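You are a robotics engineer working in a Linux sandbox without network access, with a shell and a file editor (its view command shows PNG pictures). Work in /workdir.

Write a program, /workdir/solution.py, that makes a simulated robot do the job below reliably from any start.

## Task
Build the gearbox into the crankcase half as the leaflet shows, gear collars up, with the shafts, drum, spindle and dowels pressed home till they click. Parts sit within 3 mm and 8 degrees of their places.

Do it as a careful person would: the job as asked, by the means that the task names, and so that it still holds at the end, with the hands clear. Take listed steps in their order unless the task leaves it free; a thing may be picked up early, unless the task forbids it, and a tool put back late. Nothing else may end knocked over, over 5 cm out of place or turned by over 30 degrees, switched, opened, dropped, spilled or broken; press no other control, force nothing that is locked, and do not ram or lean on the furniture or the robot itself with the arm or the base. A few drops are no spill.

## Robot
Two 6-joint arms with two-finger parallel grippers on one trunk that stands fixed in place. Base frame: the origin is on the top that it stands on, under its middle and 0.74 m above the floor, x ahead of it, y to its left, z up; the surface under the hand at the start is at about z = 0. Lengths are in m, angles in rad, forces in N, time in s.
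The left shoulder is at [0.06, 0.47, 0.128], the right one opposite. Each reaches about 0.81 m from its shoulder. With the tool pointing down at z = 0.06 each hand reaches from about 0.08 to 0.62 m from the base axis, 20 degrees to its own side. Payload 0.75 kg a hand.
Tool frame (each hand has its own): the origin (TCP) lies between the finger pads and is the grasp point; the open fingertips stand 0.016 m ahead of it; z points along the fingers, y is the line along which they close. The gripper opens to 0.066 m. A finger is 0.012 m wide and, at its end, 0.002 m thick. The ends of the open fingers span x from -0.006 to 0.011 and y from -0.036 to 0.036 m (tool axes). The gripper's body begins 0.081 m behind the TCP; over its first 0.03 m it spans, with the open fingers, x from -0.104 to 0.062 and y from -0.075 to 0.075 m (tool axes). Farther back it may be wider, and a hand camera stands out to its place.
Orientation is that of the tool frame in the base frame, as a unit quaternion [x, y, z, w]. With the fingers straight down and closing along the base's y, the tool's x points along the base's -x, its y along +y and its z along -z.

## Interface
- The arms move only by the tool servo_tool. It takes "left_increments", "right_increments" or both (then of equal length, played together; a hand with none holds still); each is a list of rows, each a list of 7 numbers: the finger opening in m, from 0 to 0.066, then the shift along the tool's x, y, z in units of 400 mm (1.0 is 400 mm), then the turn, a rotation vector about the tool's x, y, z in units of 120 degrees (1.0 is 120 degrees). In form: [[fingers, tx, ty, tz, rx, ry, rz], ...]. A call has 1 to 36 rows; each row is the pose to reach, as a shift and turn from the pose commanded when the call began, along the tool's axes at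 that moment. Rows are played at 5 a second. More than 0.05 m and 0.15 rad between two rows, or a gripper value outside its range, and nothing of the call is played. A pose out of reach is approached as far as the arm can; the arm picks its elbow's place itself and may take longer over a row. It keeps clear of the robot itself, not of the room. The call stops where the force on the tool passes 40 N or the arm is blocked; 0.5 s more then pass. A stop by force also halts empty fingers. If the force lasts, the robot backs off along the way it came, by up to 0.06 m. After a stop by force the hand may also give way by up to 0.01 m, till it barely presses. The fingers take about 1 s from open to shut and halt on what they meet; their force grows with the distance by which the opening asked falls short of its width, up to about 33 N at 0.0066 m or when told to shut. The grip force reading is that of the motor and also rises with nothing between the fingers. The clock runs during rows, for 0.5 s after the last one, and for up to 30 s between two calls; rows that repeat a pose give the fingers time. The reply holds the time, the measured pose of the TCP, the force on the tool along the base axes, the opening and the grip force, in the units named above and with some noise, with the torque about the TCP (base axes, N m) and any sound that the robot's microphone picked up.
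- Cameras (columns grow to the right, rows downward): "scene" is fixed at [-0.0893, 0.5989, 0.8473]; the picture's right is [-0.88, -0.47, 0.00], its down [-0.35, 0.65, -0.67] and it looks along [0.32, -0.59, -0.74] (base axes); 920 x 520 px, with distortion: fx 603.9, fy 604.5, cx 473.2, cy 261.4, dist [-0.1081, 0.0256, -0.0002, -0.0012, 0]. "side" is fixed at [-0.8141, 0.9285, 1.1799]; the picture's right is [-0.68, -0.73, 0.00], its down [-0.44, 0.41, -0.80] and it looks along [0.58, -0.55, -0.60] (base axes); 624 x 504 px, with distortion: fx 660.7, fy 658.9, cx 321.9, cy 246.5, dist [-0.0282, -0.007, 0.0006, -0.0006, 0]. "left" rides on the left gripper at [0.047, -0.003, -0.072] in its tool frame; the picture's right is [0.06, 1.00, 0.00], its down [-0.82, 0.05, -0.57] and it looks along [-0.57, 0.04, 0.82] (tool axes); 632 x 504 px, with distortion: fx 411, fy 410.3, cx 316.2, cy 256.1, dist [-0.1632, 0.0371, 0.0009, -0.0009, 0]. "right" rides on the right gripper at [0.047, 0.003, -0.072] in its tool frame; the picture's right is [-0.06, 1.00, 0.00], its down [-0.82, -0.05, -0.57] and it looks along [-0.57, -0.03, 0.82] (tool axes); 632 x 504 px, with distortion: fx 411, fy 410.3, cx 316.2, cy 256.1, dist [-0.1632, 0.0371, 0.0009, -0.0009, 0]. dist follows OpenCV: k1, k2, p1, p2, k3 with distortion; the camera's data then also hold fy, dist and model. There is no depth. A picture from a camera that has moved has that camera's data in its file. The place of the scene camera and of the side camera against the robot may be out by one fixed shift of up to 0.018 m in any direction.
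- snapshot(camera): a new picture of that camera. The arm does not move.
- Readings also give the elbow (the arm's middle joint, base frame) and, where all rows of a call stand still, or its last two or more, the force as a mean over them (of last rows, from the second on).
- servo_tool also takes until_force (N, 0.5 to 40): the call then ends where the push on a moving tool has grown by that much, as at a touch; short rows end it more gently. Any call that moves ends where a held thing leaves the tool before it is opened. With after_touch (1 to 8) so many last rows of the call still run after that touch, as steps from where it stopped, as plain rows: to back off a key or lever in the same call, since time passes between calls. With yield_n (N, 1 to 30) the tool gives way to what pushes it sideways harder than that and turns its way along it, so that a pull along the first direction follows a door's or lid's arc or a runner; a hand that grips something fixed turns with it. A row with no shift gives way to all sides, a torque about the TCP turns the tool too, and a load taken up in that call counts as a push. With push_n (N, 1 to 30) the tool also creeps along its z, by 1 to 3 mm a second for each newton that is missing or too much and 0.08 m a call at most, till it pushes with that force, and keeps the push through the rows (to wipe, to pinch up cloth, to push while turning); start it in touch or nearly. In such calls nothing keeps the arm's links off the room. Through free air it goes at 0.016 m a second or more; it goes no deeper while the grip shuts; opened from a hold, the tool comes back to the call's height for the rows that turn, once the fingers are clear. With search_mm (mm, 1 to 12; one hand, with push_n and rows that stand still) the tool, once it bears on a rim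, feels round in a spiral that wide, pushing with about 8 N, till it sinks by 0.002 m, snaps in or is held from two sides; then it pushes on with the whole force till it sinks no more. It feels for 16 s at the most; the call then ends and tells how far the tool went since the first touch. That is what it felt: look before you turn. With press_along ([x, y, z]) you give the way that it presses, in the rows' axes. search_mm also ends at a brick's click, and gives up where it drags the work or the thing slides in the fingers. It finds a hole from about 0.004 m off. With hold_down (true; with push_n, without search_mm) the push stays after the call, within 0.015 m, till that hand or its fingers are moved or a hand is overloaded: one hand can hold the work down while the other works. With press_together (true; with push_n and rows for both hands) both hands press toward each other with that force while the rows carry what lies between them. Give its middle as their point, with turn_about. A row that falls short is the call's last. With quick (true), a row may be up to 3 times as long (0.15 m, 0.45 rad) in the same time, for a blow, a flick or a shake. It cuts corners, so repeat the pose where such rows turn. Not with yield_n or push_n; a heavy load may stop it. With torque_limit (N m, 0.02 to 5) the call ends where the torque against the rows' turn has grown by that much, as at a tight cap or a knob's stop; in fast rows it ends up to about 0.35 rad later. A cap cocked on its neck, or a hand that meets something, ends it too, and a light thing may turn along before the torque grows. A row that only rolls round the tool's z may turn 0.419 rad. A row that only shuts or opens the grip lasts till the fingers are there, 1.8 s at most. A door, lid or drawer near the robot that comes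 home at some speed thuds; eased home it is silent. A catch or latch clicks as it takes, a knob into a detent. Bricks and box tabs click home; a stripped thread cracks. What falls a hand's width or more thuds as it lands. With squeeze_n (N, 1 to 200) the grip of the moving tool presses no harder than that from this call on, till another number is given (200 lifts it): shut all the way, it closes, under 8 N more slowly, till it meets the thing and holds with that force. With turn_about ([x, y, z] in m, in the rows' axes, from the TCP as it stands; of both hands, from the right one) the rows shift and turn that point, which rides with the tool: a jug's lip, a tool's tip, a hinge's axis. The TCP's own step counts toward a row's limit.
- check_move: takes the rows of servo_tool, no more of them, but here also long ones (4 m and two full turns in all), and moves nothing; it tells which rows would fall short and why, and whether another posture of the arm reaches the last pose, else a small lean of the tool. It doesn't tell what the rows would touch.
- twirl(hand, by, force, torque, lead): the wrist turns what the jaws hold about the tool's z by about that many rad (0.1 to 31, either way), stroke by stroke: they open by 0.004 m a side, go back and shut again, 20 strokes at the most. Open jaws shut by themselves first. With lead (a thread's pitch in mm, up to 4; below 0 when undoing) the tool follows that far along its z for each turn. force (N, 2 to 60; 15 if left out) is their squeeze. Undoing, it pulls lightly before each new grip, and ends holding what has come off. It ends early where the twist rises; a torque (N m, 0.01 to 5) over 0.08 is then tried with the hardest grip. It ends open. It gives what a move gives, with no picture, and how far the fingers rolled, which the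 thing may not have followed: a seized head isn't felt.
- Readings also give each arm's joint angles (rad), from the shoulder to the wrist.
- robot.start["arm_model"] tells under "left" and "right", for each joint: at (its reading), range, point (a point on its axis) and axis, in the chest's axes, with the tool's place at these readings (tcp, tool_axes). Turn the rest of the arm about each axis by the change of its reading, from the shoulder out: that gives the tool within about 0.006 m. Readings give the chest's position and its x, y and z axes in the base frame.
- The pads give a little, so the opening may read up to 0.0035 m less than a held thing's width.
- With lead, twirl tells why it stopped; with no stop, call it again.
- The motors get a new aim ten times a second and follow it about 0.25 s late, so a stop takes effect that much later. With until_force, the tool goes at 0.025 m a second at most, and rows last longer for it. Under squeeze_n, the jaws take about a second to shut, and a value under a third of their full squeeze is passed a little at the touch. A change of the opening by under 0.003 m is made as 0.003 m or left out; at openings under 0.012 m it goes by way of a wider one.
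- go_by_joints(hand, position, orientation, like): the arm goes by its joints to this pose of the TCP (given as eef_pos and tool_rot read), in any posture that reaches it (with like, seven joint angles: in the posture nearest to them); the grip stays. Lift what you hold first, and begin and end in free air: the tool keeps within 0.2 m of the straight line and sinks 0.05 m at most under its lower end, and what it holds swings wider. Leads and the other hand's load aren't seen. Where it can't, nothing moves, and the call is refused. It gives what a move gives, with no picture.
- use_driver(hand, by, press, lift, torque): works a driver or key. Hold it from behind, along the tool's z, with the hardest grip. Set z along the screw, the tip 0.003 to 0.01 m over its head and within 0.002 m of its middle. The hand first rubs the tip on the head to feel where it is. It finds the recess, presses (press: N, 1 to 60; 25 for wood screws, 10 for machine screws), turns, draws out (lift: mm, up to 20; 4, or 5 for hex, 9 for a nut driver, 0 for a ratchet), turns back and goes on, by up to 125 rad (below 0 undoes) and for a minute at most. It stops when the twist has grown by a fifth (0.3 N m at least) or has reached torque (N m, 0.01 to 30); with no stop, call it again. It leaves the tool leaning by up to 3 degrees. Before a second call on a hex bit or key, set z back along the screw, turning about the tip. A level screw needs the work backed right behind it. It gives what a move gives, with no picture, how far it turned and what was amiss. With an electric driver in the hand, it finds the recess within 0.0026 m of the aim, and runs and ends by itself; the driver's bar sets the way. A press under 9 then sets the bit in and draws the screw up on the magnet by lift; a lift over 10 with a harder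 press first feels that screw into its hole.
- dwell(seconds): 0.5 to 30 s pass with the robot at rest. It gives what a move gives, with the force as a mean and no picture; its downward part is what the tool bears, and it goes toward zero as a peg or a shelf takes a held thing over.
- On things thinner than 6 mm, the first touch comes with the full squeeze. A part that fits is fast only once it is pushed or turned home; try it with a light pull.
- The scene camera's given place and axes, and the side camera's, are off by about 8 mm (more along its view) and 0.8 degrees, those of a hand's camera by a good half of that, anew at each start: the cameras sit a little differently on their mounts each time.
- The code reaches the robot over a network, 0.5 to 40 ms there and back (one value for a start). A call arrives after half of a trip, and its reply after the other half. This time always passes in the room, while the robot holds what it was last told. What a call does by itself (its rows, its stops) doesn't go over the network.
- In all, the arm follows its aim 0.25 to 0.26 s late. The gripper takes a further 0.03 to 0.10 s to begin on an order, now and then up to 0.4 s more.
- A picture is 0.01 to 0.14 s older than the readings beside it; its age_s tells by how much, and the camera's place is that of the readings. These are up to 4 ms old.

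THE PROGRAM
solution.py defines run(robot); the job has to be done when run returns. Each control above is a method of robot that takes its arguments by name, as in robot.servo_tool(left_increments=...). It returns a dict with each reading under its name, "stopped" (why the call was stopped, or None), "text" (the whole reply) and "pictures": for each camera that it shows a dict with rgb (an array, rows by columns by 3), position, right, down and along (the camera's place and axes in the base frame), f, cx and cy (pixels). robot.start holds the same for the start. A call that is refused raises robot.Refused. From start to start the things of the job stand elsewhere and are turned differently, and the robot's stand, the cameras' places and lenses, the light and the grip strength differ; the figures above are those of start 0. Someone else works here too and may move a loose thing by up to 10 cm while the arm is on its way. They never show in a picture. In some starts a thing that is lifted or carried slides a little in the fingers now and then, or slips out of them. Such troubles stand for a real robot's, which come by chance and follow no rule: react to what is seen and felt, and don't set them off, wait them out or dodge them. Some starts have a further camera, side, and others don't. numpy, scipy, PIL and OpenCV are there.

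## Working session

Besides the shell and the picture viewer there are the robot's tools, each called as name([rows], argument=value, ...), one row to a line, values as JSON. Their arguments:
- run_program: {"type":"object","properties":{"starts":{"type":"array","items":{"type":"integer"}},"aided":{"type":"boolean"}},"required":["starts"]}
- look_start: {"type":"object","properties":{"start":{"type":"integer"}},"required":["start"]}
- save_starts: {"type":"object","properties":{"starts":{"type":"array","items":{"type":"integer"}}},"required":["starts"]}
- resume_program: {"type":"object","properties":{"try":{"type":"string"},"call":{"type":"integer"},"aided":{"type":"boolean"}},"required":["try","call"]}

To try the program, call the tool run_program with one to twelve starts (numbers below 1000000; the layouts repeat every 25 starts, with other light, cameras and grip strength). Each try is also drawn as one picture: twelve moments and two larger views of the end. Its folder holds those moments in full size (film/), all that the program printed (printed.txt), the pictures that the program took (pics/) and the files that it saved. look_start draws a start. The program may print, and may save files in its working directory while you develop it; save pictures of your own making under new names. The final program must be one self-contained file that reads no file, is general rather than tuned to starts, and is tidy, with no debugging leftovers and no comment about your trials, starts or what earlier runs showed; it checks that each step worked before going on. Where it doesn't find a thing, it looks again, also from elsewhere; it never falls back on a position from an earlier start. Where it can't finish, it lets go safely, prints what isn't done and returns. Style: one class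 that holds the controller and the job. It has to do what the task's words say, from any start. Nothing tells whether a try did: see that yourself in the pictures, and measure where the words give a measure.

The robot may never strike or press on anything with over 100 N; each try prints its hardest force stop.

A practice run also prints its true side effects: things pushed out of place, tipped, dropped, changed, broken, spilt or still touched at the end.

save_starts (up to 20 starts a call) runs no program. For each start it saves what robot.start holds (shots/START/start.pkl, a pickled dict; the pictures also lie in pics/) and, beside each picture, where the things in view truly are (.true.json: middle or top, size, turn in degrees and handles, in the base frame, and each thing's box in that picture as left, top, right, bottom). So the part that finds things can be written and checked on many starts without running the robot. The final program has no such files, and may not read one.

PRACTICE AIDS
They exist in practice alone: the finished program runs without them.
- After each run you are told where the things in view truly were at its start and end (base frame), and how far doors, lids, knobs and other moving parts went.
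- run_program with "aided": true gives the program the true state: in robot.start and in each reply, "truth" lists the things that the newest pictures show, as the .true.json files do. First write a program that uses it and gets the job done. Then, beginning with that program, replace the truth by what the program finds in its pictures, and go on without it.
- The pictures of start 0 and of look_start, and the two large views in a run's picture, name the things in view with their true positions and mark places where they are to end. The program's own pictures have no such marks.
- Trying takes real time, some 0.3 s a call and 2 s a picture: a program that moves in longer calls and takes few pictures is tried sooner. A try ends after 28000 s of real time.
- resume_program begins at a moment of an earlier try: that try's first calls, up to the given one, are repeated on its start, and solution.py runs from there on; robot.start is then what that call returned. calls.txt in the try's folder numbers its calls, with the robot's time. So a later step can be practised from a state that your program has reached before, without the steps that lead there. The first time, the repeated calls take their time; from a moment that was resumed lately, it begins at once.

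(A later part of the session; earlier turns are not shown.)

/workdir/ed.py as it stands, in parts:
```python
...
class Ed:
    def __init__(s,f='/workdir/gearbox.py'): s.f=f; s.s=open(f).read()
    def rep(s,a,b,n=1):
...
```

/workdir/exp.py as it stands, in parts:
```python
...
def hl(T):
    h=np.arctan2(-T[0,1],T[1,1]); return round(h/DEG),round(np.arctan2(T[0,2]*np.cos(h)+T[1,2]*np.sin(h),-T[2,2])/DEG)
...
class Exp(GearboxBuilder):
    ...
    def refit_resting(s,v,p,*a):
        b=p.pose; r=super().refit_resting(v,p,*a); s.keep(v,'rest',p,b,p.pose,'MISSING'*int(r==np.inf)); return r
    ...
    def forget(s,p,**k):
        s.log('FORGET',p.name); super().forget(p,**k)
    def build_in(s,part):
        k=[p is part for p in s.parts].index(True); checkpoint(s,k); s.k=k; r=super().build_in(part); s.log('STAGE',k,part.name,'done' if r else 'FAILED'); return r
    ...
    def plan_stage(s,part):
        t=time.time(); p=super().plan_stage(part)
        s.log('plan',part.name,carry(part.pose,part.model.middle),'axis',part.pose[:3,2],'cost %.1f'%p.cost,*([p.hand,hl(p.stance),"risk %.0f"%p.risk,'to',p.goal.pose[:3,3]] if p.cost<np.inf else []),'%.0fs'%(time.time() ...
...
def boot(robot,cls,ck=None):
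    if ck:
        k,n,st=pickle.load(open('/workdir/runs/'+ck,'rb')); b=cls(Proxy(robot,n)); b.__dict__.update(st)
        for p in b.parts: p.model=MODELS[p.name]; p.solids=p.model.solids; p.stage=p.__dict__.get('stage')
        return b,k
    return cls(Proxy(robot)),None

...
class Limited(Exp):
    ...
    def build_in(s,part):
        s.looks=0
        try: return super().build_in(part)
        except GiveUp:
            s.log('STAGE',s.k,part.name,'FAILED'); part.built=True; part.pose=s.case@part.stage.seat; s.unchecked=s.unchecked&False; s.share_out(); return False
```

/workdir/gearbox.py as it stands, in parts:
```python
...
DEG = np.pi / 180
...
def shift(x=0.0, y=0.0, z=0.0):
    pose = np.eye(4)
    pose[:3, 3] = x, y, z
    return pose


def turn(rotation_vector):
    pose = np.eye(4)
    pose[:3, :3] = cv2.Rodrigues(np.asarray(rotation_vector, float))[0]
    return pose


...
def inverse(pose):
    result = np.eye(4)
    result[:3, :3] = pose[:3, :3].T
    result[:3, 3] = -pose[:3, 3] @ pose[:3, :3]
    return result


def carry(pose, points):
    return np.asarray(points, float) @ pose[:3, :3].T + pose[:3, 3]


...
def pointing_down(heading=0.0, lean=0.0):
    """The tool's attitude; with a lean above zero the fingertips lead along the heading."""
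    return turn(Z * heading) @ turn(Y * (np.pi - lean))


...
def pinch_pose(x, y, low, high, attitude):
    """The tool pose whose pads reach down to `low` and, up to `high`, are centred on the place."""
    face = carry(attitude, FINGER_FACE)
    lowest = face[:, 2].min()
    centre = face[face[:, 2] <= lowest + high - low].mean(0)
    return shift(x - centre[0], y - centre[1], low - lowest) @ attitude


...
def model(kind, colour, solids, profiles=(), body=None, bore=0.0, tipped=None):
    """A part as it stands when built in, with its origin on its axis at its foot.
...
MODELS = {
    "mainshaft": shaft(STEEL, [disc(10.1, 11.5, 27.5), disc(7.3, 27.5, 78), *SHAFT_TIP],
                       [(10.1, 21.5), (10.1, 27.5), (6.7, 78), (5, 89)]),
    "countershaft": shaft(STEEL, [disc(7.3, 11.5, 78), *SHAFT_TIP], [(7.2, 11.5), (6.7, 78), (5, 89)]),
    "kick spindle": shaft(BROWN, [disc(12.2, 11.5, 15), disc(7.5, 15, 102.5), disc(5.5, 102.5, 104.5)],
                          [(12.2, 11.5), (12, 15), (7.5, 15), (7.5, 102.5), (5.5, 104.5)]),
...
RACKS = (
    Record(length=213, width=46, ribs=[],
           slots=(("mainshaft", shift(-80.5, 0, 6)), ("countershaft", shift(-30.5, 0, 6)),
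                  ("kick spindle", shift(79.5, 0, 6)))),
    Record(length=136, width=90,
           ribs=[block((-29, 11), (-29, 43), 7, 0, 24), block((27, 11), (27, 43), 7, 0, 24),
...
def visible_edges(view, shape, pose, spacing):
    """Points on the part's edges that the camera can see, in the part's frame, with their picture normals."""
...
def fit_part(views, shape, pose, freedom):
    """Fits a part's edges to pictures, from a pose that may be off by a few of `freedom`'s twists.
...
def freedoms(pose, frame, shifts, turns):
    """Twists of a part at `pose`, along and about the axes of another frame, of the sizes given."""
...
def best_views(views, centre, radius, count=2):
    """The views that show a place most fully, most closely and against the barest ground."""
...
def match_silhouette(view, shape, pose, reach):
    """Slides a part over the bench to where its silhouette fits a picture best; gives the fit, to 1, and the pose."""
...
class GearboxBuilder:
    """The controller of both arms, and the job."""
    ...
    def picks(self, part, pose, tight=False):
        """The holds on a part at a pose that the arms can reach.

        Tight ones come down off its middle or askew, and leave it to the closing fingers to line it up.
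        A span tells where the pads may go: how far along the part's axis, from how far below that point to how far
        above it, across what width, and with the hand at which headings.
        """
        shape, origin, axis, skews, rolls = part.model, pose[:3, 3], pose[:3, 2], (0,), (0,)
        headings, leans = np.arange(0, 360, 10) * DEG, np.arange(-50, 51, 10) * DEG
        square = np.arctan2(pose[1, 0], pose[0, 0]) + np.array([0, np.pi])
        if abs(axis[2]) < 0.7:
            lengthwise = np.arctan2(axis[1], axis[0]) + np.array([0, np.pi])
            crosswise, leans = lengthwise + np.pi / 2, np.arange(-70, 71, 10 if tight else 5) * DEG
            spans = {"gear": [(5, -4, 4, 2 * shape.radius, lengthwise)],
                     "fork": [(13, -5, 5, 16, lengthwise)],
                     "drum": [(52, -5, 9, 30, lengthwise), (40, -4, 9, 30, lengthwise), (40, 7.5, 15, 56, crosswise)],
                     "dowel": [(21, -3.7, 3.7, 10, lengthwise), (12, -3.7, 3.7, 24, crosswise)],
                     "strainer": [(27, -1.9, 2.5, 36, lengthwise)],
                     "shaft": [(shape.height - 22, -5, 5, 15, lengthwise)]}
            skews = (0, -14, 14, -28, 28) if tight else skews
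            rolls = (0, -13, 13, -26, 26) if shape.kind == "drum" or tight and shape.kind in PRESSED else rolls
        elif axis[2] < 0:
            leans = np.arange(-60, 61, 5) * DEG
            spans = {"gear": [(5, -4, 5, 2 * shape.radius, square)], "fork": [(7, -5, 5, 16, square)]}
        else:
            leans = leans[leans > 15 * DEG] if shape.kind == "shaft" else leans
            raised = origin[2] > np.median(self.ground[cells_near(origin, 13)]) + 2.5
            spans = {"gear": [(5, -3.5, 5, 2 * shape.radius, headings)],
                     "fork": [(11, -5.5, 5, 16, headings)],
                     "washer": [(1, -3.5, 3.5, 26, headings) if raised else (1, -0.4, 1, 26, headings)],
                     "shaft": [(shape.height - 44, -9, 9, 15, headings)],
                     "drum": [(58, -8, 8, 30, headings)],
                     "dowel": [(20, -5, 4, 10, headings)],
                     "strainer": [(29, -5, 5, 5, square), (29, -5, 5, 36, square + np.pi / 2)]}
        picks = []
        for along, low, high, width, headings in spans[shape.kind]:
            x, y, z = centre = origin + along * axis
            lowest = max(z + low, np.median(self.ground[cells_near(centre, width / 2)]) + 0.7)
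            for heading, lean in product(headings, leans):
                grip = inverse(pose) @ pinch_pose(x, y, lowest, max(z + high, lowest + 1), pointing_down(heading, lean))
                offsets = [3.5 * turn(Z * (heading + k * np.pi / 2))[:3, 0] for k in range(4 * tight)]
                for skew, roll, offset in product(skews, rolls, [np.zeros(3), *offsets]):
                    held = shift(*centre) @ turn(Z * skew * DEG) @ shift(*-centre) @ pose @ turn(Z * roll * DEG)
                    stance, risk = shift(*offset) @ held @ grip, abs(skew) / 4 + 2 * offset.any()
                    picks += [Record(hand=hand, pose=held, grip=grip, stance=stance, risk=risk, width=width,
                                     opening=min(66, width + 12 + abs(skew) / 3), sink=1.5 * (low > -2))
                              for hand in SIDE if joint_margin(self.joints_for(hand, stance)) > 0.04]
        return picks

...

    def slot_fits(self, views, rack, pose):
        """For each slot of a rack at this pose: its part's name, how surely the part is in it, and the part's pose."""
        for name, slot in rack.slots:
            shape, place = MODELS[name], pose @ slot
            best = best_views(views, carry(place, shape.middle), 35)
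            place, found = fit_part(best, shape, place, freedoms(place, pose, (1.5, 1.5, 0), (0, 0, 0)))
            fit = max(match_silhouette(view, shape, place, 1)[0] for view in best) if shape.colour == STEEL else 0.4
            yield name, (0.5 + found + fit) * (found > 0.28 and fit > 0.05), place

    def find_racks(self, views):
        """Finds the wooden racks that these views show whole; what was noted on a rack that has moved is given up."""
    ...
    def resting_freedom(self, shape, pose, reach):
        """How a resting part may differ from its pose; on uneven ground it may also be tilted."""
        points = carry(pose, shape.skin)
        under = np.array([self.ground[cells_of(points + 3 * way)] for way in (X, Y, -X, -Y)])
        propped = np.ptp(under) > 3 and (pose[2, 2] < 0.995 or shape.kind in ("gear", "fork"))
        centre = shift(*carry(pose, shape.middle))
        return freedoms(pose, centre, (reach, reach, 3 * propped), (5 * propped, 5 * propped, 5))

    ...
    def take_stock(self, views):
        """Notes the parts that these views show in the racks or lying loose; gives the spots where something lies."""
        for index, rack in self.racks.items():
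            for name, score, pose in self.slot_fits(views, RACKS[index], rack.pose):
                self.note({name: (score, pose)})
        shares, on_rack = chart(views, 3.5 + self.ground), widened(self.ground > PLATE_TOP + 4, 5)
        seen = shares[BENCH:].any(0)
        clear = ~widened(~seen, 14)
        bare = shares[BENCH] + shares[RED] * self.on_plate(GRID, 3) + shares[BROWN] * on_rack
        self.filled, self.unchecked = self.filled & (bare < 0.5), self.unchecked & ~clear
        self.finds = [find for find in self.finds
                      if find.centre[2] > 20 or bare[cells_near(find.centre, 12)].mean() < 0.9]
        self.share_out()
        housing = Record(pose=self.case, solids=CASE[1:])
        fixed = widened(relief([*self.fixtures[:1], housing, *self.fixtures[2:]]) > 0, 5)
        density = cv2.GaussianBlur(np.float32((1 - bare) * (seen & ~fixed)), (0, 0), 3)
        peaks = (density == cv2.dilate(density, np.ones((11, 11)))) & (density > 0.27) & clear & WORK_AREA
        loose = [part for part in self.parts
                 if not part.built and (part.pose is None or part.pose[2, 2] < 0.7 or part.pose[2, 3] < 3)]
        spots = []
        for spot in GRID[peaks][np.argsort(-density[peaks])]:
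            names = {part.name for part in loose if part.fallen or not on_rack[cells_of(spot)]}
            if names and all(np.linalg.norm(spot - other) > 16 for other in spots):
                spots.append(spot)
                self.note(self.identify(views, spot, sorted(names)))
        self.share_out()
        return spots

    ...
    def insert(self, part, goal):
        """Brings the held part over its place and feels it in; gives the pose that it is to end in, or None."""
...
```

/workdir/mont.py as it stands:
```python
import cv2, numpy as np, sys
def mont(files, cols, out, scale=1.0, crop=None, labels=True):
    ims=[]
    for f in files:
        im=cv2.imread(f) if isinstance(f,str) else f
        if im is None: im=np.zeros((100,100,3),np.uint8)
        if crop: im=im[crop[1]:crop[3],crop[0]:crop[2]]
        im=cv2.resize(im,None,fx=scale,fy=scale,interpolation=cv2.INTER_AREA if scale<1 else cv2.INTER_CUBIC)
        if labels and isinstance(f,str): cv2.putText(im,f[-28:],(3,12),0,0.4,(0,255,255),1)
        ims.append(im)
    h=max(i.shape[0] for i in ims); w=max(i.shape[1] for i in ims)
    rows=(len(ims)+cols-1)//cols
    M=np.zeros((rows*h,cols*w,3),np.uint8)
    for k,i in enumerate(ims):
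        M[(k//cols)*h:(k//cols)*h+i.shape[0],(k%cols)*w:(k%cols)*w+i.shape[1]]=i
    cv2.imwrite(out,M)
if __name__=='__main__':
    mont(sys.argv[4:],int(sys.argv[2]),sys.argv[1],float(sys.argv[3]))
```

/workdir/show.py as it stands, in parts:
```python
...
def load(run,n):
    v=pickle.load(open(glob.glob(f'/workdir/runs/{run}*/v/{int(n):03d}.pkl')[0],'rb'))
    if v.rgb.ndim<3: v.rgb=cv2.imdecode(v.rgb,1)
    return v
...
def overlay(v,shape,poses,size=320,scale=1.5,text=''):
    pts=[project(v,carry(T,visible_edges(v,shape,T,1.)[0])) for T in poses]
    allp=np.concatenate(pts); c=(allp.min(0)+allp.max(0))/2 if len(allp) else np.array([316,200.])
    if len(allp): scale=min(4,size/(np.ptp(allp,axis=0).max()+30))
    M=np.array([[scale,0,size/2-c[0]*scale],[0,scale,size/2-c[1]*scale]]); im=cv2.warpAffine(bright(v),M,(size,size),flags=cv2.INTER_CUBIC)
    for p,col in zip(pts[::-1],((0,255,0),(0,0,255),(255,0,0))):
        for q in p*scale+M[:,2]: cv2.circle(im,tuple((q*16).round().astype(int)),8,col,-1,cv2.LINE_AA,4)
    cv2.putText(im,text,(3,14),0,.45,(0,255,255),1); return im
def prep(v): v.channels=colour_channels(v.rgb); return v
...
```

View /workdir/tmp/m.png

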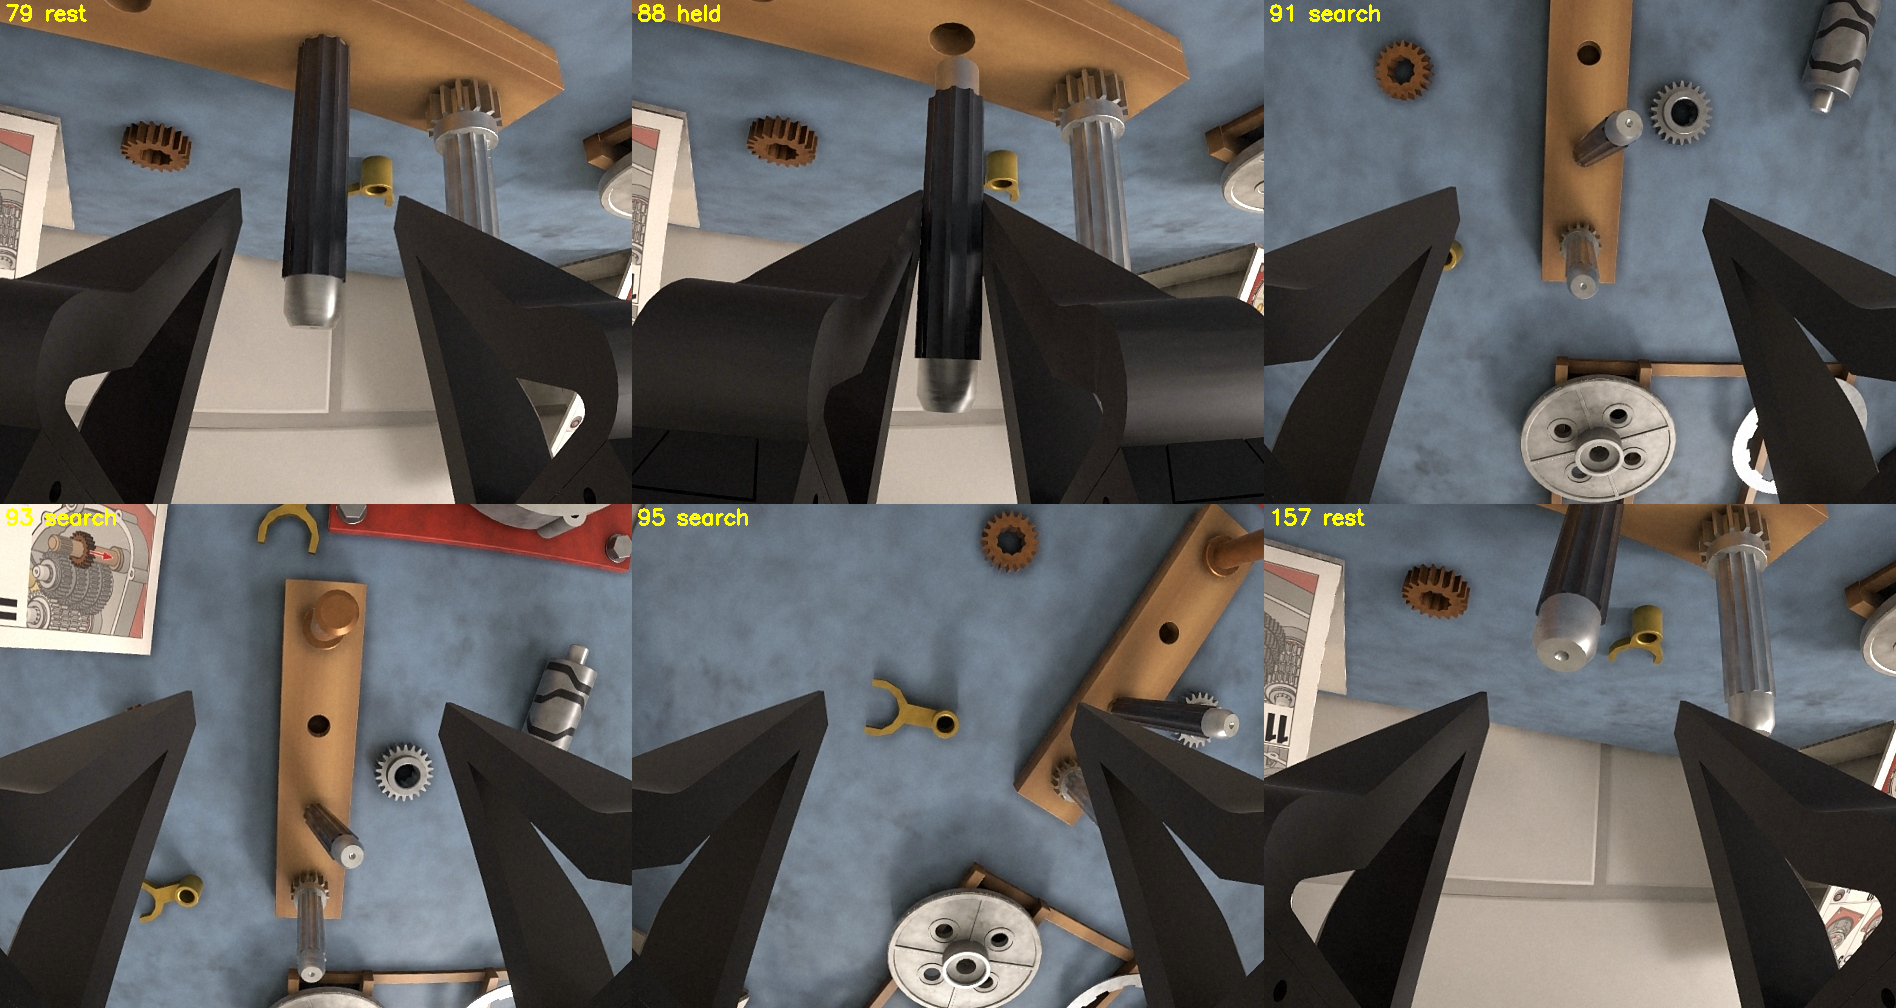

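```bash
cd /workdir && cat ed.py; cat harness.py; cat > tmp/e75.py <<'EOF'
s = open('gearbox.py').read()
def rep(a, b):
    global s
    assert s.count(a) == 1, a
    s = s.replace(a, b)
rep('''    def slot_fits(self, views, rack, pose):
        """For each slot of a rack at this pose: its part's name, how surely the part is in it, and the part's pose."""
        for name, slot in rack.slots:
            shape, place = MODELS[name], pose @ slot
            best = best_views(views, carry(place, shape.middle), 35)
            place, found = fit_part(best, shape, place, freedoms(place, pose, (1.5, 1.5, 0), (0, 0, 0)))
''', '''    def slot_fits(self, views, rack, pose, lost=()):
        """For each slot of a rack at this pose: its part's name, how surely the part is in it, and the part's pose.

        A shaft that is among the lost parts may be leaning in its hole.
        """
        for name, slot in rack.slots:
            shape, seat = MODELS[name], pose @ slot
            best = best_views(views, carry(seat, shape.middle), 35)
            place, found = fit_part(best, shape, seat, freedoms(seat, pose, (1.5, 1.5, 0), (0, 0, 0)))
            if shape.kind == "shaft" and name in lost:
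                leaning, share = fit_part(best, shape, seat, freedoms(seat, seat, (1.5, 1.5, 0), (5, 5, 0)))
                place, found = (leaning, share) if share > max(found + 0.1, 0.4) else (place, found)
''')
rep('''        for index, rack in self.racks.items():
            for name, score, pose in self.slot_fits(views, RACKS[index], rack.pose):
''', '''        lost = {part.name for part in self.parts if part.pose is None}
        for index, rack in self.racks.items():
            for name, score, pose in self.slot_fits(views, RACKS[index], rack.pose, lost):
''')
rep('''on uneven ground it may also be tilted."""
''', '''on uneven ground or leaning in a hole it may also tilt."""
        if shape.kind == "shaft" and 0.9 < pose[2, 2] < 0.9999:
            return freedoms(pose, shift(*pose[:3, 3]), (reach, reach, 0), (2, 2, 0))
''')
rep('''        shape, origin, axis, skews, rolls = part.model, pose[:3, 3], pose[:3, 2], (0,), (0,)
''', '''        shape, origin, axis, skews, rolls, slant = part.model, pose[:3, 3], pose[:3, 2], (0,), (0,), np.eye(4)
''')
rep('''            leans = leans[leans > 15 * DEG] if shape.kind == "shaft" else leans
''', '''            if shape.kind == "shaft":
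                leans, slant = leans[leans > 15 * DEG], turn(np.cross(Z, axis))
''')
rep('''                grip = inverse(pose) @ pinch_pose(x, y, lowest, max(z + high, lowest + 1), pointing_down(heading, lean))
''', '''                attitude = slant @ pointing_down(heading, lean)
                grip = inverse(pose) @ pinch_pose(x, y, lowest, max(z + high, lowest + 1), attitude)
''')
open('gearbox.py', 'w').write(s)
EOF
python -m tmp.e75 && awk 'length>120' gearbox.py
cat > tmp/t61.py <<'EOF'
"""Leaning fits on the search views of a run: usage t61.py RUN_startS ck"""
import sys, glob, pickle, time
from show import *
np.set_printoptions(precision=1, suppress=True)
run, ck = sys.argv[1], sys.argv[2]
k, n0, st = pickle.load(open(f'runs/{run}/ck{ck}.pkl', 'rb'))
rack = st['racks'][0]
for f in sorted(glob.glob(f'runs/{run}/v/*.pkl')):
    v = pickle.load(open(f, 'rb'))
    if v.tag != 'search' or v.n <= n0 or v.n > int(sys.argv[3]): continue
    v = prep(load(run, v.n)); out = []
    for name, slot in RACKS[0].slots:
        shape, seat = MODELS[name], rack.pose @ slot
        if len(visible_edges(v, shape, seat, 2)[0]) < 10: continue
        place, found = fit_part([v], shape, seat, freedoms(seat, rack.pose, (1.5, 1.5, 0), (0, 0, 0)))
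        lean, share = fit_part([v], shape, seat, freedoms(seat, seat, (1.5, 1.5, 0), (5, 5, 0)))
        fit = match_silhouette(v, shape, lean, 1)[0]
        out.append(f'{name[:6]} up {found:.2f} lean {share:.2f} sil {fit:.2f} {lean[:2, 2] / DEG} d {(lean - seat)[:2, 3]}')
    if out: print(v.n, ' | '.join(out))
EOF
python -m tmp.t61 062_start287 00 330
```

```text
"""Dev: small editing helpers."""
class Ed:
    def __init__(s,f='/workdir/gearbox.py'): s.f=f; s.s=open(f).read()
    def rep(s,a,b,n=1):
        assert s.s.count(a)>=1,'missing: '+a
        assert n==0 or s.s.count(a)==1,'ambiguous: '+a
        s.s=s.s.replace(a,b)
    def between(s,a,b,new):
        i=s.s.index(a); j=s.s.index(b,i) if b else len(s.s); s.s=s.s[:i]+new+s.s[j:]
    def save(s): compile(s.s,s.f,'exec'); open(s.f,'w').write(s.s)
"""Dev only: logging proxy, checkpoints."""
import pickle, time, os, re, traceback, numpy as np
np.set_printoptions(precision=1, suppress=True, linewidth=170)
class Proxy:
    def __init__(s, robot, n0=0):
        s._r=robot; s.start=robot.start; s.Refused=robot.Refused; s.n=n0; s.f=open('log.txt','w'); s.t0=time.time(); s.truth=robot.start.get('truth'); s.spent={}
    def log(s,*a):
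        print('[%d %.0fs]'%(s.n,time.time()-s.t0),*a,file=s.f,flush=True)
    def __getattr__(s,name):
        fn=getattr(s._r,name)
        def call(**kw):
            t=time.time(); r=fn(**kw); s.n+=1; s.spent[name]=s.spent.get(name,0)+time.time()-t
            if r.get('truth') is not None: s.truth=r['truth']
            if name!='snapshot':
                extra=[l for l in r['text'].split('\n') if not re.match(r'(t:|left_|right_|chest |left joints allow|right joints allow)',l) and l.strip()]
                if extra or r.get('stopped'): s.log('   <%s>'%name,r.get('stopped'),'|',' / '.join(extra)[:300])
            return r
        return call
def state(b): return {k:v for k,v in b.__dict__.items() if k not in('robot','reading')}
91 mainsh up 0.63 lean 0.63 sil 0.48 [0.  0.1] d [-0.8  0.5] | counte up 0.31 lean 0.67 sil 0.40 [-9.3 -8.8] d [-0.4  0.5]
93 mainsh up 0.65 lean 0.65 sil 0.30 [ 0.1 -0.1] d [-0.3  0.6] | counte up 0.23 lean 0.60 sil 0.33 [-9.6 -9. ] d [0.8 1.3] | kick s up 0.63 lean 0.67 sil 0.00 [0.3 0.3] d [-0.6  0.3]
95 mainsh up 0.33 lean 0.44 sil -0.36 [-2.4  0.9] d [0.3 0.6] | counte up 0.31 lean 0.74 sil 0.17 [-8.6 -9.2] d [-1.8  1. ] | kick s up 0.62 lean 0.61 sil -0.30 [-0.1  1.3] d [-1.4  0.6]
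97 mainsh up 0.38 lean 0.36 sil -0.35 [-0.7  1.6] d [0.2 0.4] | counte up 0.26 lean 0.73 sil 0.39 [-9.8 -9.3] d [0.9 0.8] | kick s up 0.61 lean 0.69 sil -0.38 [-1.6  1.1] d [-0.6 -0.1]
107 mainsh up 0.71 lean 0.71 sil 0.27 [ 0.3 -0.2] d [-0.7  0.7] | counte up 0.18 lean 0.56 sil 0.40 [ -6.1 -10.3] d [0.1 1.6] | kick s up 0.54 lean 0.61 sil 0.17 [0.7 0.2] d [-1.   0.8]
115 mainsh up 0.62 lean 0.63 sil 0.30 [0.4 0. ] d [ 0.2 -0.8] | counte up 0.35 lean 0.72 sil 0.11 [-9.  -9.8] d [ 1.2 -0.3] | kick s up 0.18 lean 0.19 sil -0.51 [ 1.3 -0.5] d [ 0.3 -0.2]
117 mainsh up 0.59 lean 0.61 sil 0.33 [0.4 0.4] d [-0.3 -0.4] | counte up 0.22 lean 0.45 sil 0.30 [-5.9  1. ] d [-0.5 -0.5] | kick s up 0.53 lean 0.53 sil -0.43 [-0.3  0.2] d [-0.  -0.1]
119 kick s up 0.42 lean 0.45 sil -0.35 [ 1.8 -0.7] d [ 0.4 -0.6]
121 mainsh up 0.58 lean 0.58 sil 0.08 [0.3 0. ] d [-0.1 -0.2] | counte up 0.25 lean 0.59 sil 0.27 [-7.  -8.1] d [-0.6 -0.3] | kick s up 0.67 lean 0.69 sil -0.42 [ 0.9 -1. ] d [ 0.1 -0.1]
123 mainsh up 0.58 lean 0.60 sil 0.45 [0.  0.5] d [ 0.1 -0.5] | counte up 0.34 lean 0.66 sil -0.05 [-9.  -5.3] d [ 0.6 -1.2]
129 mainsh up 0.50 lean 0.49 sil -0.05 [ 0.  -0.7] d [-0.3  0.6]
149 mainsh up 0.55 lean 0.55 sil 0.39 [0.  0.1] d [-1.2  1. ] | counte up 0.30 lean 0.47 sil 0.13 [-8.2 -2.4] d [-0.9 -0.1]
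151 mainsh up 0.51 lean 0.52 sil 0.50 [-0.4  0.1] d [-0.   0.6] | counte up 0.14 lean 0.40 sil 0.30 [-8.6 -8.9] d [-0.3  0.4] | kick s up 0.62 lean 0.64 sil 0.37 [-0.5  0.7] d [-0.  -0.2]
155 counte up 0.54 lean 0.52 sil 0.16 [-4.4 -4.4] d [-2.9  1. ] | kick s up 0.57 lean 0.57 sil -0.39 [-3.2  3.7] d [-1.1  1.1]
162 mainsh up 0.64 lean 0.66 sil 0.49 [ 0.  -0.1] d [-0.7  0.7] | counte up 0.33 lean 0.75 sil 0.38 [-9.3 -9.7] d [-0.3  1.6]
164 mainsh up 0.68 lean 0.68 sil 0.30 [ 0.  -0.2] d [-0.3  0.4] | counte up 0.28 lean 0.62 sil 0.29 [-9.4 -9.3] d [0.4 1.4] | kick s up 0.63 lean 0.67 sil 0.00 [0.1 0.5] d [-0.5 -0.1]
166 counte up 0.24 lean 0.24 sil -0.43 [-1.6 -0.4] d [-0.5 -0.3] | kick s up 0.59 lean 0.61 sil 0.15 [-0.2  0.1] d [0.  0.1]
170 mainsh up 0.02 lean 0.02 sil -0.45 [-0.3 -0. ] d [-0.3 -0. ]
185 mainsh up 0.57 lean 0.61 sil -0.03 [-1.2  0.3] d [-0.7  1.1] | kick s up 0.65 lean 0.64 sil -0.19 [-0.2  0.5] d [-1.5  0.9]
233 mainsh up 0.69 lean 0.70 sil 0.27 [0.3 0. ] d [-0.6  0.7] | counte up 0.18 lean 0.58 sil 0.51 [-7.8 -9.9] d [0.6 1.8] | kick s up 0.57 lean 0.65 sil 0.11 [0.8 0.3] d [-1.1  0.8]
240 mainsh up 0.57 lean 0.57 sil 0.12 [ 0.1 -0.2] d [-1.   0.1] | counte up 0.18 lean 0.28 sil 0.03 [-5.  -0.6] d [-0.  -0.2]
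242 mainsh up 0.66 lean 0.67 sil 0.35 [ 0.2 -0.2] d [-0.8  0.3] | counte up 0.26 lean 0.71 sil 0.38 [-9.3 -9.4] d [-0.2  1.2] | kick s up 0.55 lean 0.60 sil 0.34 [0.5 0.5] d [-1.1 -0.1]
250 mainsh up 0.58 lean 0.61 sil 0.43 [ 0.7 -0.3] d [-0.2  0.1] | counte up 0.22 lean 0.75 sil 0.38 [-8.8 -9.3] d [ 0.7 -0.7] | kick s up 0.61 lean 0.62 sil -0.04 [ 0.2 -1.2] d [ 0.5 -0.3]
252 mainsh up 0.55 lean 0.57 sil 0.34 [0.5 0.2] d [-0.4  0.3] | counte up 0.31 lean 0.42 sil 0.17 [-6.4 -2.3] d [-0.3 -0.3] | kick s up 0.09 lean 0.09 sil -0.48 [0.3 0.2] d [ 0.2 -0. ]
267 mainsh up 0.58 lean 0.59 sil 0.46 [ 0.3 -0.2] d [ 0.2 -0.7] | counte up 0.10 lean 0.49 sil 0.38 [-2.8 -8.5] d [-0.4 -0.7] | kick s up 0.56 lean 0.58 sil -0.43 [ 1.  -2.7] d [ 0.5 -0.6]
269 mainsh up 0.48 lean 0.53 sil 0.07 [3.  0.1] d [-0.3 -0.6] | counte up 0.17 lean 0.73 sil 0.51 [-3.4 -9.1] d [1.3 0.2]
271 mainsh up 0.46 lean 0.49 sil -0.31 [-0.2 -0.7] d [ 0.3 -0.1] | counte up 0.33 lean 0.67 sil 0.15 [-3.9 -8.7] d [1.  0.3] | kick s up 0.63 lean 0.65 sil 0.00 [ 0.3 -0.1] d [ 0.3 -0.7]
273 mainsh up 0.59 lean 0.64 sil 0.49 [ 0.4 -0.3] d [-0.2  0.2] | counte up 0.39 lean 0.75 sil 0.45 [-3.4 -8.8] d [0.1 0.2]
275 kick s up 0.54 lean 0.53 sil -0.37 [ 0.5 -1.5] d [ 0.3 -0.4]
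283 mainsh up 0.59 lean 0.63 sil 0.56 [0.6 0.1] d [-0.7  0.7] | counte up 0.34 lean 0.68 sil 0.48 [-3.  -8.1] d [-0.7  0.6]
293 mainsh up 0.58 lean 0.57 sil 0.48 [-0.   0.3] d [-0.5  0.3] | counte up 0.17 lean 0.45 sil 0.38 [-3.  -7.8] d [-1.4  0.1] | kick s up 0.67 lean 0.67 sil -0.26 [-0.4  1.2] d [-0.6  0.1]
295 mainsh up 0.67 lean 0.67 sil 0.04 [-0.   0.4] d [0.2 0.6] | counte up 0.26 lean 0.49 sil 0.15 [-4. -8.] d [0.8 1. ] | kick s up 0.62 lean 0.63 sil -0.00 [0.1 0.5] d [0.1 0.3]
297 mainsh up 0.56 lean 0.55 sil 0.51 [-0.4 -0.2] d [0.3 0.5]
299 kick s up 0.59 lean 0.60 sil -0.03 [1.  1.2] d [-1.5  1.5]
303 kick s up 0.70 lean 0.71 sil -0.24 [0.1 0.8] d [0.9 0.3]
```

```bash
cd /workdir && sed -i 's/freedoms(seat, seat, (1.5, 1.5, 0), (5, 5, 0))/freedoms(seat, seat, (1.5, 1.5, 0), (6, 6, 0))/' gearbox.py tmp/t61.py
(for r in "059_start241 14" "057_start201 02" "058_start233 02" "061_start271 02" "062_start284 02" "062_start285 02" "062_start286 02" "061_start280 02" "056_start5 02" "056_start7 02" "056_start9 02" "056_start2 02"; do echo "== $r"; python -m tmp.t61 $r 2000 2>&1 | sed 's/ d \[[^]]*\]//g' | cut -c1-200; done) | head -120
```

```text
== 059_start241 14
612 kick s up 0.05 lean 0.08 sil -0.24 [-8.5 -2.8]
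== 057_start201 02
== 058_start233 02
413 mainsh up 0.02 lean 0.01 sil -0.47 [-0.1  0.3] | counte up 0.09 lean 0.11 sil -0.05 [-0.8 -1.6]
415 mainsh up 0.10 lean 0.13 sil -0.10 [-0.   1.2] | counte up 0.25 lean 0.28 sil -0.31 [-2.3 -2.1]
417 mainsh up 0.12 lean 0.18 sil -0.06 [7.3 3.5] | counte up 0.10 lean 0.13 sil -0.04 [-1.4 -1.7] | kick s up 0.66 lean 0.68 sil 0.40 [-0.3  0.1]
== 061_start271 02
== 062_start284 02
== 062_start285 02
== 062_start286 02
== 061_start280 02
310 mainsh up 0.03 lean 0.03 sil -0.23 [11.4  4.2] | counte up 0.04 lean 0.06 sil -0.05 [-5.7  0.9]
== 056_start5 02
1149 kick s up 0.09 lean 0.11 sil -0.33 [-2.7 -2.4]
1480 kick s up 0.14 lean 0.17 sil -0.38 [2.8 0.1]
220 kick s up 0.54 lean 0.59 sil -0.05 [1.9 3.3]
231 mainsh up 0.05 lean 0.09 sil -0.15 [ 0.2 -7.8]
233 mainsh up 0.08 lean 0.09 sil -0.18 [2.1 0.9] | counte up 0.05 lean 0.16 sil -0.28 [-4.  -5.9]
244 mainsh up 0.12 lean 0.14 sil -0.41 [ 1.6 -1.8] | counte up 0.04 lean 0.16 sil -0.38 [-6.2 -4.3]
745 kick s up 0.16 lean 0.16 sil -0.50 [ 0.2 -0.2]
749 kick s up 0.57 lean 0.57 sil -0.03 [1.4 1.2]
763 mainsh up 0.06 lean 0.14 sil -0.35 [-3.7 -5.3] | counte up 0.13 lean 0.14 sil -0.12 [-8.3  1.4] | kick s up 0.55 lean 0.56 sil 0.25 [-0.4 -0.3]
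771 mainsh up 0.10 lean 0.10 sil -0.03 [-2.3 -1.8] | counte up 0.12 lean 0.21 sil -0.04 [-2.1 -1.4] | kick s up 0.58 lean 0.59 sil 0.33 [-0.2  0.1]
== 056_start7 02
1079 mainsh up 0.03 lean 0.11 sil -0.33 [-4.  -9.7] | counte up 0.14 lean 0.17 sil -0.14 [-0.1  0.7] | kick s up 0.06 lean 0.12 sil 0.00 [-11.3  -5.5]
1139 kick s up 0.09 lean 0.15 sil -0.40 [-3.  -3.5]
1143 mainsh up 0.05 lean 0.11 sil -0.29 [-0.4 -9.1] | counte up 0.11 lean 0.12 sil -0.20 [-3.9  0.8] | kick s up 0.05 lean 0.05 sil -0.02 [-2.8 -1.5]
1149 counte up 0.22 lean 0.24 sil -0.37 [-2.1  0. ] | kick s up 0.07 lean 0.09 sil -0.12 [-0.6 -6.3]
1151 kick s up 0.09 lean 0.11 sil -0.26 [-4.1 -2.6]
1160 mainsh up 0.16 lean 0.16 sil -0.34 [ 0.7 -1.7] | counte up 0.05 lean 0.08 sil -0.05 [-4.2 -1.5] | kick s up 0.09 lean 0.10 sil -0.02 [-4.5 -1.4]
1174 mainsh up 0.01 lean 0.04 sil -0.43 [ 1.8 -1. ]
1181 mainsh up 0.09 lean 0.10 sil -0.04 [0.3 1.9] | counte up 0.12 lean 0.12 sil -0.05 [ 3.4 -5.8] | kick s up 0.09 lean 0.10 sil -0.21 [-0.1  1.1]
1229 kick s up 0.00 lean 0.04 sil -0.49 [0.7 1.9]
1239 counte up 0.18 lean 0.19 sil -0.43 [-1.5  0.7] | kick s up 0.08 lean 0.09 sil 0.10 [-11.5  -1.9]
1245 mainsh up 0.03 lean 0.02 sil -0.31 [-1.2 -5.6] | counte up 0.16 lean 0.18 sil -0.12 [-1.   1.7] | kick s up 0.08 lean 0.09 sil 0.00 [-9.1 12.7]
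1253 mainsh up 0.04 lean 0.08 sil -0.09 [-0.9  2.1] | counte up 0.11 lean 0.11 sil -0.01 [-0.3  0.3] | kick s up 0.08 lean 0.09 sil 0.02 [-2.6 -4.9]
1255 counte up 0.13 lean 0.13 sil -0.43 [ 0.2 -0.7] | kick s up 0.06 lean 0.08 sil -0.14 [-3.5 -2.2]
1292 counte up 0.08 lean 0.11 sil -0.44 [-1.1 -0.9] | kick s up 0.01 lean 0.04 sil -0.49 [2.7 0.3]
1298 kick s up 0.10 lean 0.12 sil -0.38 [-4.8 -4.7]
1304 counte up 0.22 lean 0.23 sil -0.39 [-1.3 -0.2] | kick s up 0.07 lean 0.11 sil 0.00 [-5.3  4.7]
1306 mainsh up 0.01 lean 0.01 sil -0.46 [-0.1  0. ] | counte up 0.20 lean 0.19 sil -0.28 [-0.5 -0.7] | kick s up 0.11 lean 0.16 sil -0.27 [-2.1  3.9]
1312 kick s up 0.07 lean 0.11 sil -0.26 [-3.8 -3. ]
1318 mainsh up 0.06 lean 0.08 sil -0.02 [-3.5 -2.9] | counte up 0.11 lean 0.12 sil -0.04 [ 0.  -0.4] | kick s up 0.07 lean 0.09 sil 0.05 [-3.4 -5.8]
1327 counte up 0.15 lean 0.18 sil -0.36 [-3.3  1.2] | kick s up 0.05 lean 0.06 sil -0.00 [ 0.3 -0.6]
1431 mainsh up 0.00 lean 0.00 sil -0.45 [0. 0.] | counte up 0.10 lean 0.12 sil -0.44 [-1.4 -0.6]
1433 kick s up 0.06 lean 0.11 sil -0.14 [-4.4 -5.3]
1437 mainsh up 0.02 lean 0.12 sil -0.34 [-2.9 -9.4] | counte up 0.13 lean 0.16 sil -0.21 [-2.5  0.3] | kick s up 0.10 lean 0.09 sil 0.09 [-3.9 -4.5]
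1439 kick s up 0.09 lean 0.11 sil -0.28 [-3.2 -2.3]
1441 mainsh up 0.00 lean 0.03 sil -0.29 [-5.1 -6.4] | counte up 0.15 lean 0.17 sil -0.29 [-3.2  0.9]
1447 mainsh up 0.09 lean 0.10 sil -0.08 [0.9 0.9] | counte up 0.13 lean 0.13 sil -0.10 [-0.3 -0.8] | kick s up 0.10 lean 0.12 sil 0.03 [13.2 -4.1]
1449 counte up 0.17 lean 0.18 sil -0.43 [ 0.8 -1.3] | kick s up 0.13 lean 0.18 sil -0.34 [-4.6 -2.5]
1459 mainsh up 0.05 lean 0.06 sil -0.01 [ 4.2 -6.1] | counte up 0.06 lean 0.08 sil -0.03 [ 1.3 -0.6] | kick s up 0.09 lean 0.06 sil -0.50 [-7.9 -2.1]
1571 counte up 0.00 lean 0.00 sil -0.46 [0. 0.] | kick s up 0.07 lean 0.09 sil 0.11 [-6.2 -3.7]
1579 counte up 0.21 lean 0.20 sil -0.39 [-3.8  0.9] | kick s up 0.07 lean 0.07 sil 0.01 [-0.1 -1.6]
248 kick s up 0.63 lean 0.61 sil -0.29 [-0.8 -1.8]
252 kick s up 0.61 lean 0.65 sil 0.18 [2.8 2. ]
258 mainsh up 0.06 lean 0.10 sil -0.14 [6.5 6.8] | counte up 0.08 lean 0.18 sil -0.34 [-1.6 -5. ]
269 mainsh up 0.07 lean 0.11 sil -0.11 [5.  4.4] | counte up 0.17 lean 0.25 sil -0.38 [ 0.8 -5.1]
273 mainsh up 0.06 lean 0.08 sil -0.04 [-10.4   5. ] | counte up 0.15 lean 0.19 sil -0.32 [ 2.3 -3.4]
275 counte up 0.01 lean 0.01 sil -0.47 [-0.1  0. ] | kick s up 0.64 lean 0.67 sil -0.02 [-0.2 -0.5]
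814 kick s up 0.65 lean 0.65 sil -0.23 [-0.   0.6]
820 counte up 0.01 lean 0.01 sil -0.45 [ 0.1 -0. ] | kick s up 0.60 lean 0.64 sil 0.32 [-0.3 -0.6]
831 counte up 0.17 lean 0.17 sil -0.29 [-0.2 -0.1] | kick s up 0.59 lean 0.65 sil 0.35 [-0.4 -0.7]
833 mainsh up 0.06 lean 0.07 sil -0.09 [ 0.1 -2. ] | counte up 0.08 lean 0.11 sil -0.01 [1.2 1.8] | kick s up 0.62 lean 0.60 sil 0.28 [ 0.2 -0.3]
835 kick s up 0.73 lean 0.72 sil -0.22 [-1.  1.]
843 mainsh up 0.08 lean 0.10 sil -0.12 [-3.3 -1.5] | counte up 0.10 lean 0.12 sil -0.10 [12.5 -5. ] | kick s up 0.59 lean 0.59 sil 0.29 [ 0.1 -0.2]
863 kick s up 0.62 lean 0.62 sil -0.43 [-0.7 -1.8]
872 counte up 0.19 lean 0.20 sil -0.33 [1.1 0.2] | kick s up 0.54 lean 0.58 sil 0.29 [-0.3 -0.6]
874 kick s up 0.62 lean 0.66 sil 0.17 [-0.4 -0.4]
880 counte up 0.14 lean 0.15 sil -0.43 [-0.6  0.6] | kick s up 0.55 lean 0.59 sil 0.36 [-0.5 -0.8]
882 mainsh up 0.05 lean 0.11 sil -0.30 [-1.6 -6.2] | counte up 0.10 lean 0.15 sil -0.13 [-4.5  0.2] | kick s up 0.70 lean 0.72 sil 0.18 [ 0.2 -0.4]
888 kick s up 0.66 lean 0.67 sil 0.06 [ 3.3 -0.7]
894 kick s up 0.57 lean 0.58 sil 0.36 [0.2 0.1]
900 mainsh up 0.11 lean 0.15 sil -0.10 [-10.1   5.8] | counte up 0.06 lean 0.16 sil -0.10 [-8.1 13.9] | kick s up 0.59 lean 0.59 sil 0.33 [0.1 0. ]
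958 kick s up 0.62 lean 0.64 sil 0.24 [2.7 1.3]
960 kick s up 0.37 lean 0.37 sil -0.45 [0.4 0.1]
962 counte up 0.20 lean 0.21 sil -0.38 [-0.6  0.5] | kick s up 0.64 lean 0.70 sil 0.13 [-0.4 -0.6]
964 counte up 0.21 lean 0.22 sil -0.42 [ 1.4 -1.6] | kick s up 0.64 lean 0.64 sil -0.37 [ 2.7 -1.2]
970 counte up 0.17 lean 0.17 sil -0.31 [ 0.  -0.2] | kick s up 0.56 lean 0.64 sil 0.36 [-0.5 -0.7]
978 mainsh up 0.00 lean 0.00 sil -0.45 [0. 0.] | counte up 0.12 lean 0.15 sil -0.19 [-3.9 -1.2] | kick s up 0.61 lean 0.60 sil -0.23 [ 0.7 -1.3]
985 kick s up 0.67 lean 0.66 sil -0.40 [-0.3 -0.9]
== 056_start9 02
164 kick s up 0.54 lean 0.54 sil -0.36 [1.3 1.5]
198 kick s up 0.53 lean 0.54 sil -0.04 [1.8 3.2]
204 counte up 0.08 lean 0.17 sil -0.41 [-0.2  4.5] | kick s up 0.51 lean 0.63 sil 0.17 [-0.8 -0.4]
212 mainsh up 0.09 lean 0.09 sil -0.46 [-0.  0.]
229 mainsh up 0.11 lean 0.12 sil -0.33 [0.6 2. ]
300 mainsh up 0.00 lean 0.00 sil -0.44 [0. 0.] | counte up 0.15 lean 0.17 sil -0.33 [-0.1  2.6] | kick s up 0.50 lean 0.56 sil 0.33 [-0.9 -0.2]
306 counte up 0.16 lean 0.19 sil -0.40 [-0.3  3.7] | kick s up 0.59 lean 0.66 sil 0.07 [-0.6 -0.6]
314 mainsh up 0.03 lean 0.08 sil -0.07 [  0.7 -11.4] | counte up 0.10 lean 0.12 sil -0.04 [1. 3.] | kick s up 0.46 lean 0.50 sil 0.27 [-0.9 -0.4]
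320 mainsh up 0.04 lean 0.09 sil -0.24 [ 0.7 -4.3] | counte up 0.07 lean 0.10 sil -0.10 [-7.4  5.9] | kick s up 0.58 lean 0.63 sil 0.18 [-0.4 -0.5]
411 mainsh up 0.04 lean 0.12 sil -0.36 [-2.3 -8.1] | counte up 0.11 lean 0.14 sil -0.25 [-0.8  3. ] | kick s up 0.50 lean 0.53 sil 0.35 [-0.4 -0.5]
413 kick s up 0.00 lean 0.00 sil -0.49 [0. 0.]
419 counte up 0.12 lean 0.15 sil -0.35 [-0.9  4.1] | kick s up 0.64 lean 0.72 sil 0.02 [-0.5 -0.6]
429 kick s up 0.50 lean 0.54 sil 0.04 [1.6 4.1]
431 counte up 0.08 lean 0.16 sil -0.39 [-1.   4.5] | kick s up 0.60 lean 0.69 sil -0.02 [-0.7 -0.3]
433 kick s up 0.52 lean 0.53 sil 0.01 [3.4 0.7]
441 mainsh up 0.05 lean 0.06 sil -0.09 [-0.9 -1.5] | counte up 0.06 lean 0.09 sil -0.04 [-5.   3.6] | kick s up 0.56 lean 0.58 sil 0.32 [-0.5 -0. ]
455 mainsh up 0.09 lean 0.09 sil -0.04 [-0.   0.2] | counte up 0.07 lean 0.10 sil -0.04 [-4.1  1.3]
604 mainsh up 0.03 lean 0.06 sil -0.03 [-7.4 -4. ] | counte up 0.05 lean 0.20 sil -0.44 [-3.6  3.4] | kick s up 0.03 lean 0.08 sil 0.17 [-17.3   5.2]
759 counte up 0.03 lean 0.04 sil -0.32 [-1.   0.8] | kick s up 0.06 lean 0.06 sil 0.02 [-0.   5.6]
767 kick s up 0.05 lean 0.08 sil -0.18 [-8.2  0.7]
771 mainsh up 0.04 lean 0.07 sil -0.42 [-2.   1.2]
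779 mainsh up 0.05 lean 0.06 sil -0.15 [-0.6 -1.1] | counte up 0.11 lean 0.12 sil 0.02 [0.7 0.7] | kick s up 0.04 lean 0.10 sil 0.00 [-8.5  5.2]
787 counte up 0.15 lean 0.16 sil -0.26 [-1.7  1.7] | kick s up 0.06 lean 0.06 sil -0.06 [ 1.1 -0.9]
820 mainsh up 0.04 lean 0.12 sil -0.38 [-2.4 -5.2] | counte up 0.08 lean 0.09 sil -0.25 [-0.   4.1] | kick s up 0.04 lean 0.07 sil 0.00 [-9.9 -1.6]
826 counte up 0.04 lean 0.04 sil -0.41 [-0.8 -0.2] | kick s up 0.04 lean 0.07 sil 0.04 [-11.5   4.3]
832 kick s up 0.06 lean 0.09 sil -0.03 [-1.2  1.1]
== 056_start2 02
1064 mainsh up 0.03 lean 0.04 sil -0.35 [-2.3 -9.3] | counte up 0.14 lean 0.14 sil -0.20 [-7.  -1.1] | kick s up 0.11 lean 0.11 sil 0.10 [ 0. -0.]
1173 kick s up 0.07 lean 0.08 sil -0.47 [0.5 1.9]
1208 kick s up 0.12 lean 0.14 sil -0.45 [ 0.6 -1.3]
1527 mainsh up 0.01 lean 0.01 sil -0.45 [-0.1 -0. ] | counte up 0.15 lean 0.15 sil -0.25 [ 0.6 -3.1] | kick s up 0.00 lean 0.01 sil -0.48 [0.2 0.5]
218 kick s up 0.27 lean 0.39 sil -0.41 [ 4.2 -4. ]
322 kick s up 0.58 lean 0.57 sil -0.28 [ 0.4 -0.2]
328 kick s up 0.60 lean 0.61 sil -0.01 [1.  0.6]
334 mainsh up 0.06 lean 0.12 sil -0.25 [-7.   0.7]
336 counte up 0.00 lean 0.00 sil -0.47 [-0.5 -0.9] | kick s up 0.61 lean 0.58 sil -0.28 [ 4.4 -3.3]
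344 mainsh up 0.10 lean 0.11 sil -0.33 [-2.  1.] | counte up 0.11 lean 0.13 sil -0.44 [-2.1 -0.7]
```

```bash
cd /workdir && cat > tmp/t62.py <<'EOF'
from show import *
from exp import hl
import time
np.set_printoptions(precision=1, suppress=True)
run = '062_start287'
k, n0, st = pickle.load(open(f'runs/{run}/ck00.pkl', 'rb'))
b = GearboxBuilder.__new__(GearboxBuilder); b.__dict__.update(st)
for p in b.parts: p.model = MODELS[p.name]; p.solids = p.model.solids
part = b.parts[0]; part.hand, part.fallen = 'left', True
b.forget(part); print(part.pose)
v = prep(load(run, 91)); t = time.time(); b.find_racks([v]); b.take_stock([v]); print(time.time() - t)
print(part.pose, part.find.score)
t = time.time(); p = b.plan_stage(part); print(p.cost, p.hand, hl(p.stance), p.stance[:3, 3], p.goal.pose[:3, 3], time.time() - t); print(np.round(p.grip, 2).tolist())
before = part.pose
v = prep(load(run, 157)); print(b.refit_resting(v, part, 3.5), part.pose[:3, 2] / DEG, part.pose[:3, 3] - before[:3, 3])
cv2.imwrite('tmp/m.png', overlay(v, part.model, [before, part.pose], 600))
EOF
python -m tmp.t62
```

```text
Looking for the countershaft again.
None
2.7672126293182373
[[  0.    1.   -0.2 440.3]
 [ -1.   -0.   -0.2 198.6]
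 [ -0.2   0.2   1.    6. ]
 [  0.    0.    0.    1. ]] 1.5638310705209308
4.893241390785204 left (-101, 30) [432.  192.4  59.3] [ 333.7 -137.3   28.4] 1.897599697113037
[[-0.75, 0.18, 0.63, -2.26], [0.14, 0.98, -0.12, 0.59], [-0.64, -0.0, -0.77, 54.23], [0.0, 0.0, 0.0, 1.0]]
0.9587087684672542 [-8.3 -9.9 55.8] [-1.3  1.3  0.5]
```

```bash
cd /workdir && sed -n 85,92p runs/062_start287/calls.txt; cat > solution.py <<'EOF'
import sys; sys.path.insert(0,'/workdir')
from exp import *
def run(robot):
    b,k=boot(robot,Exp,'062_start287/ck00.pkl'); b.robot.n=89
    b.opening['left']=0; b.lead['left']=np.zeros(6)
    p=b.parts[0]; p.hand,p.fallen='left',True; b.forget(p)
    for k in (0,1): print(k,b.build_in(b.parts[k]))
EOF
```

```text
85 199.1 s servo_tool
86 200.9 s servo_tool
87 203.0 s servo_tool
88 203.0 s snapshot
89 205.2 s servo_tool
90 209.4 s servo_tool
91 209.5 s snapshot
92 215.1 s servo_tool
```

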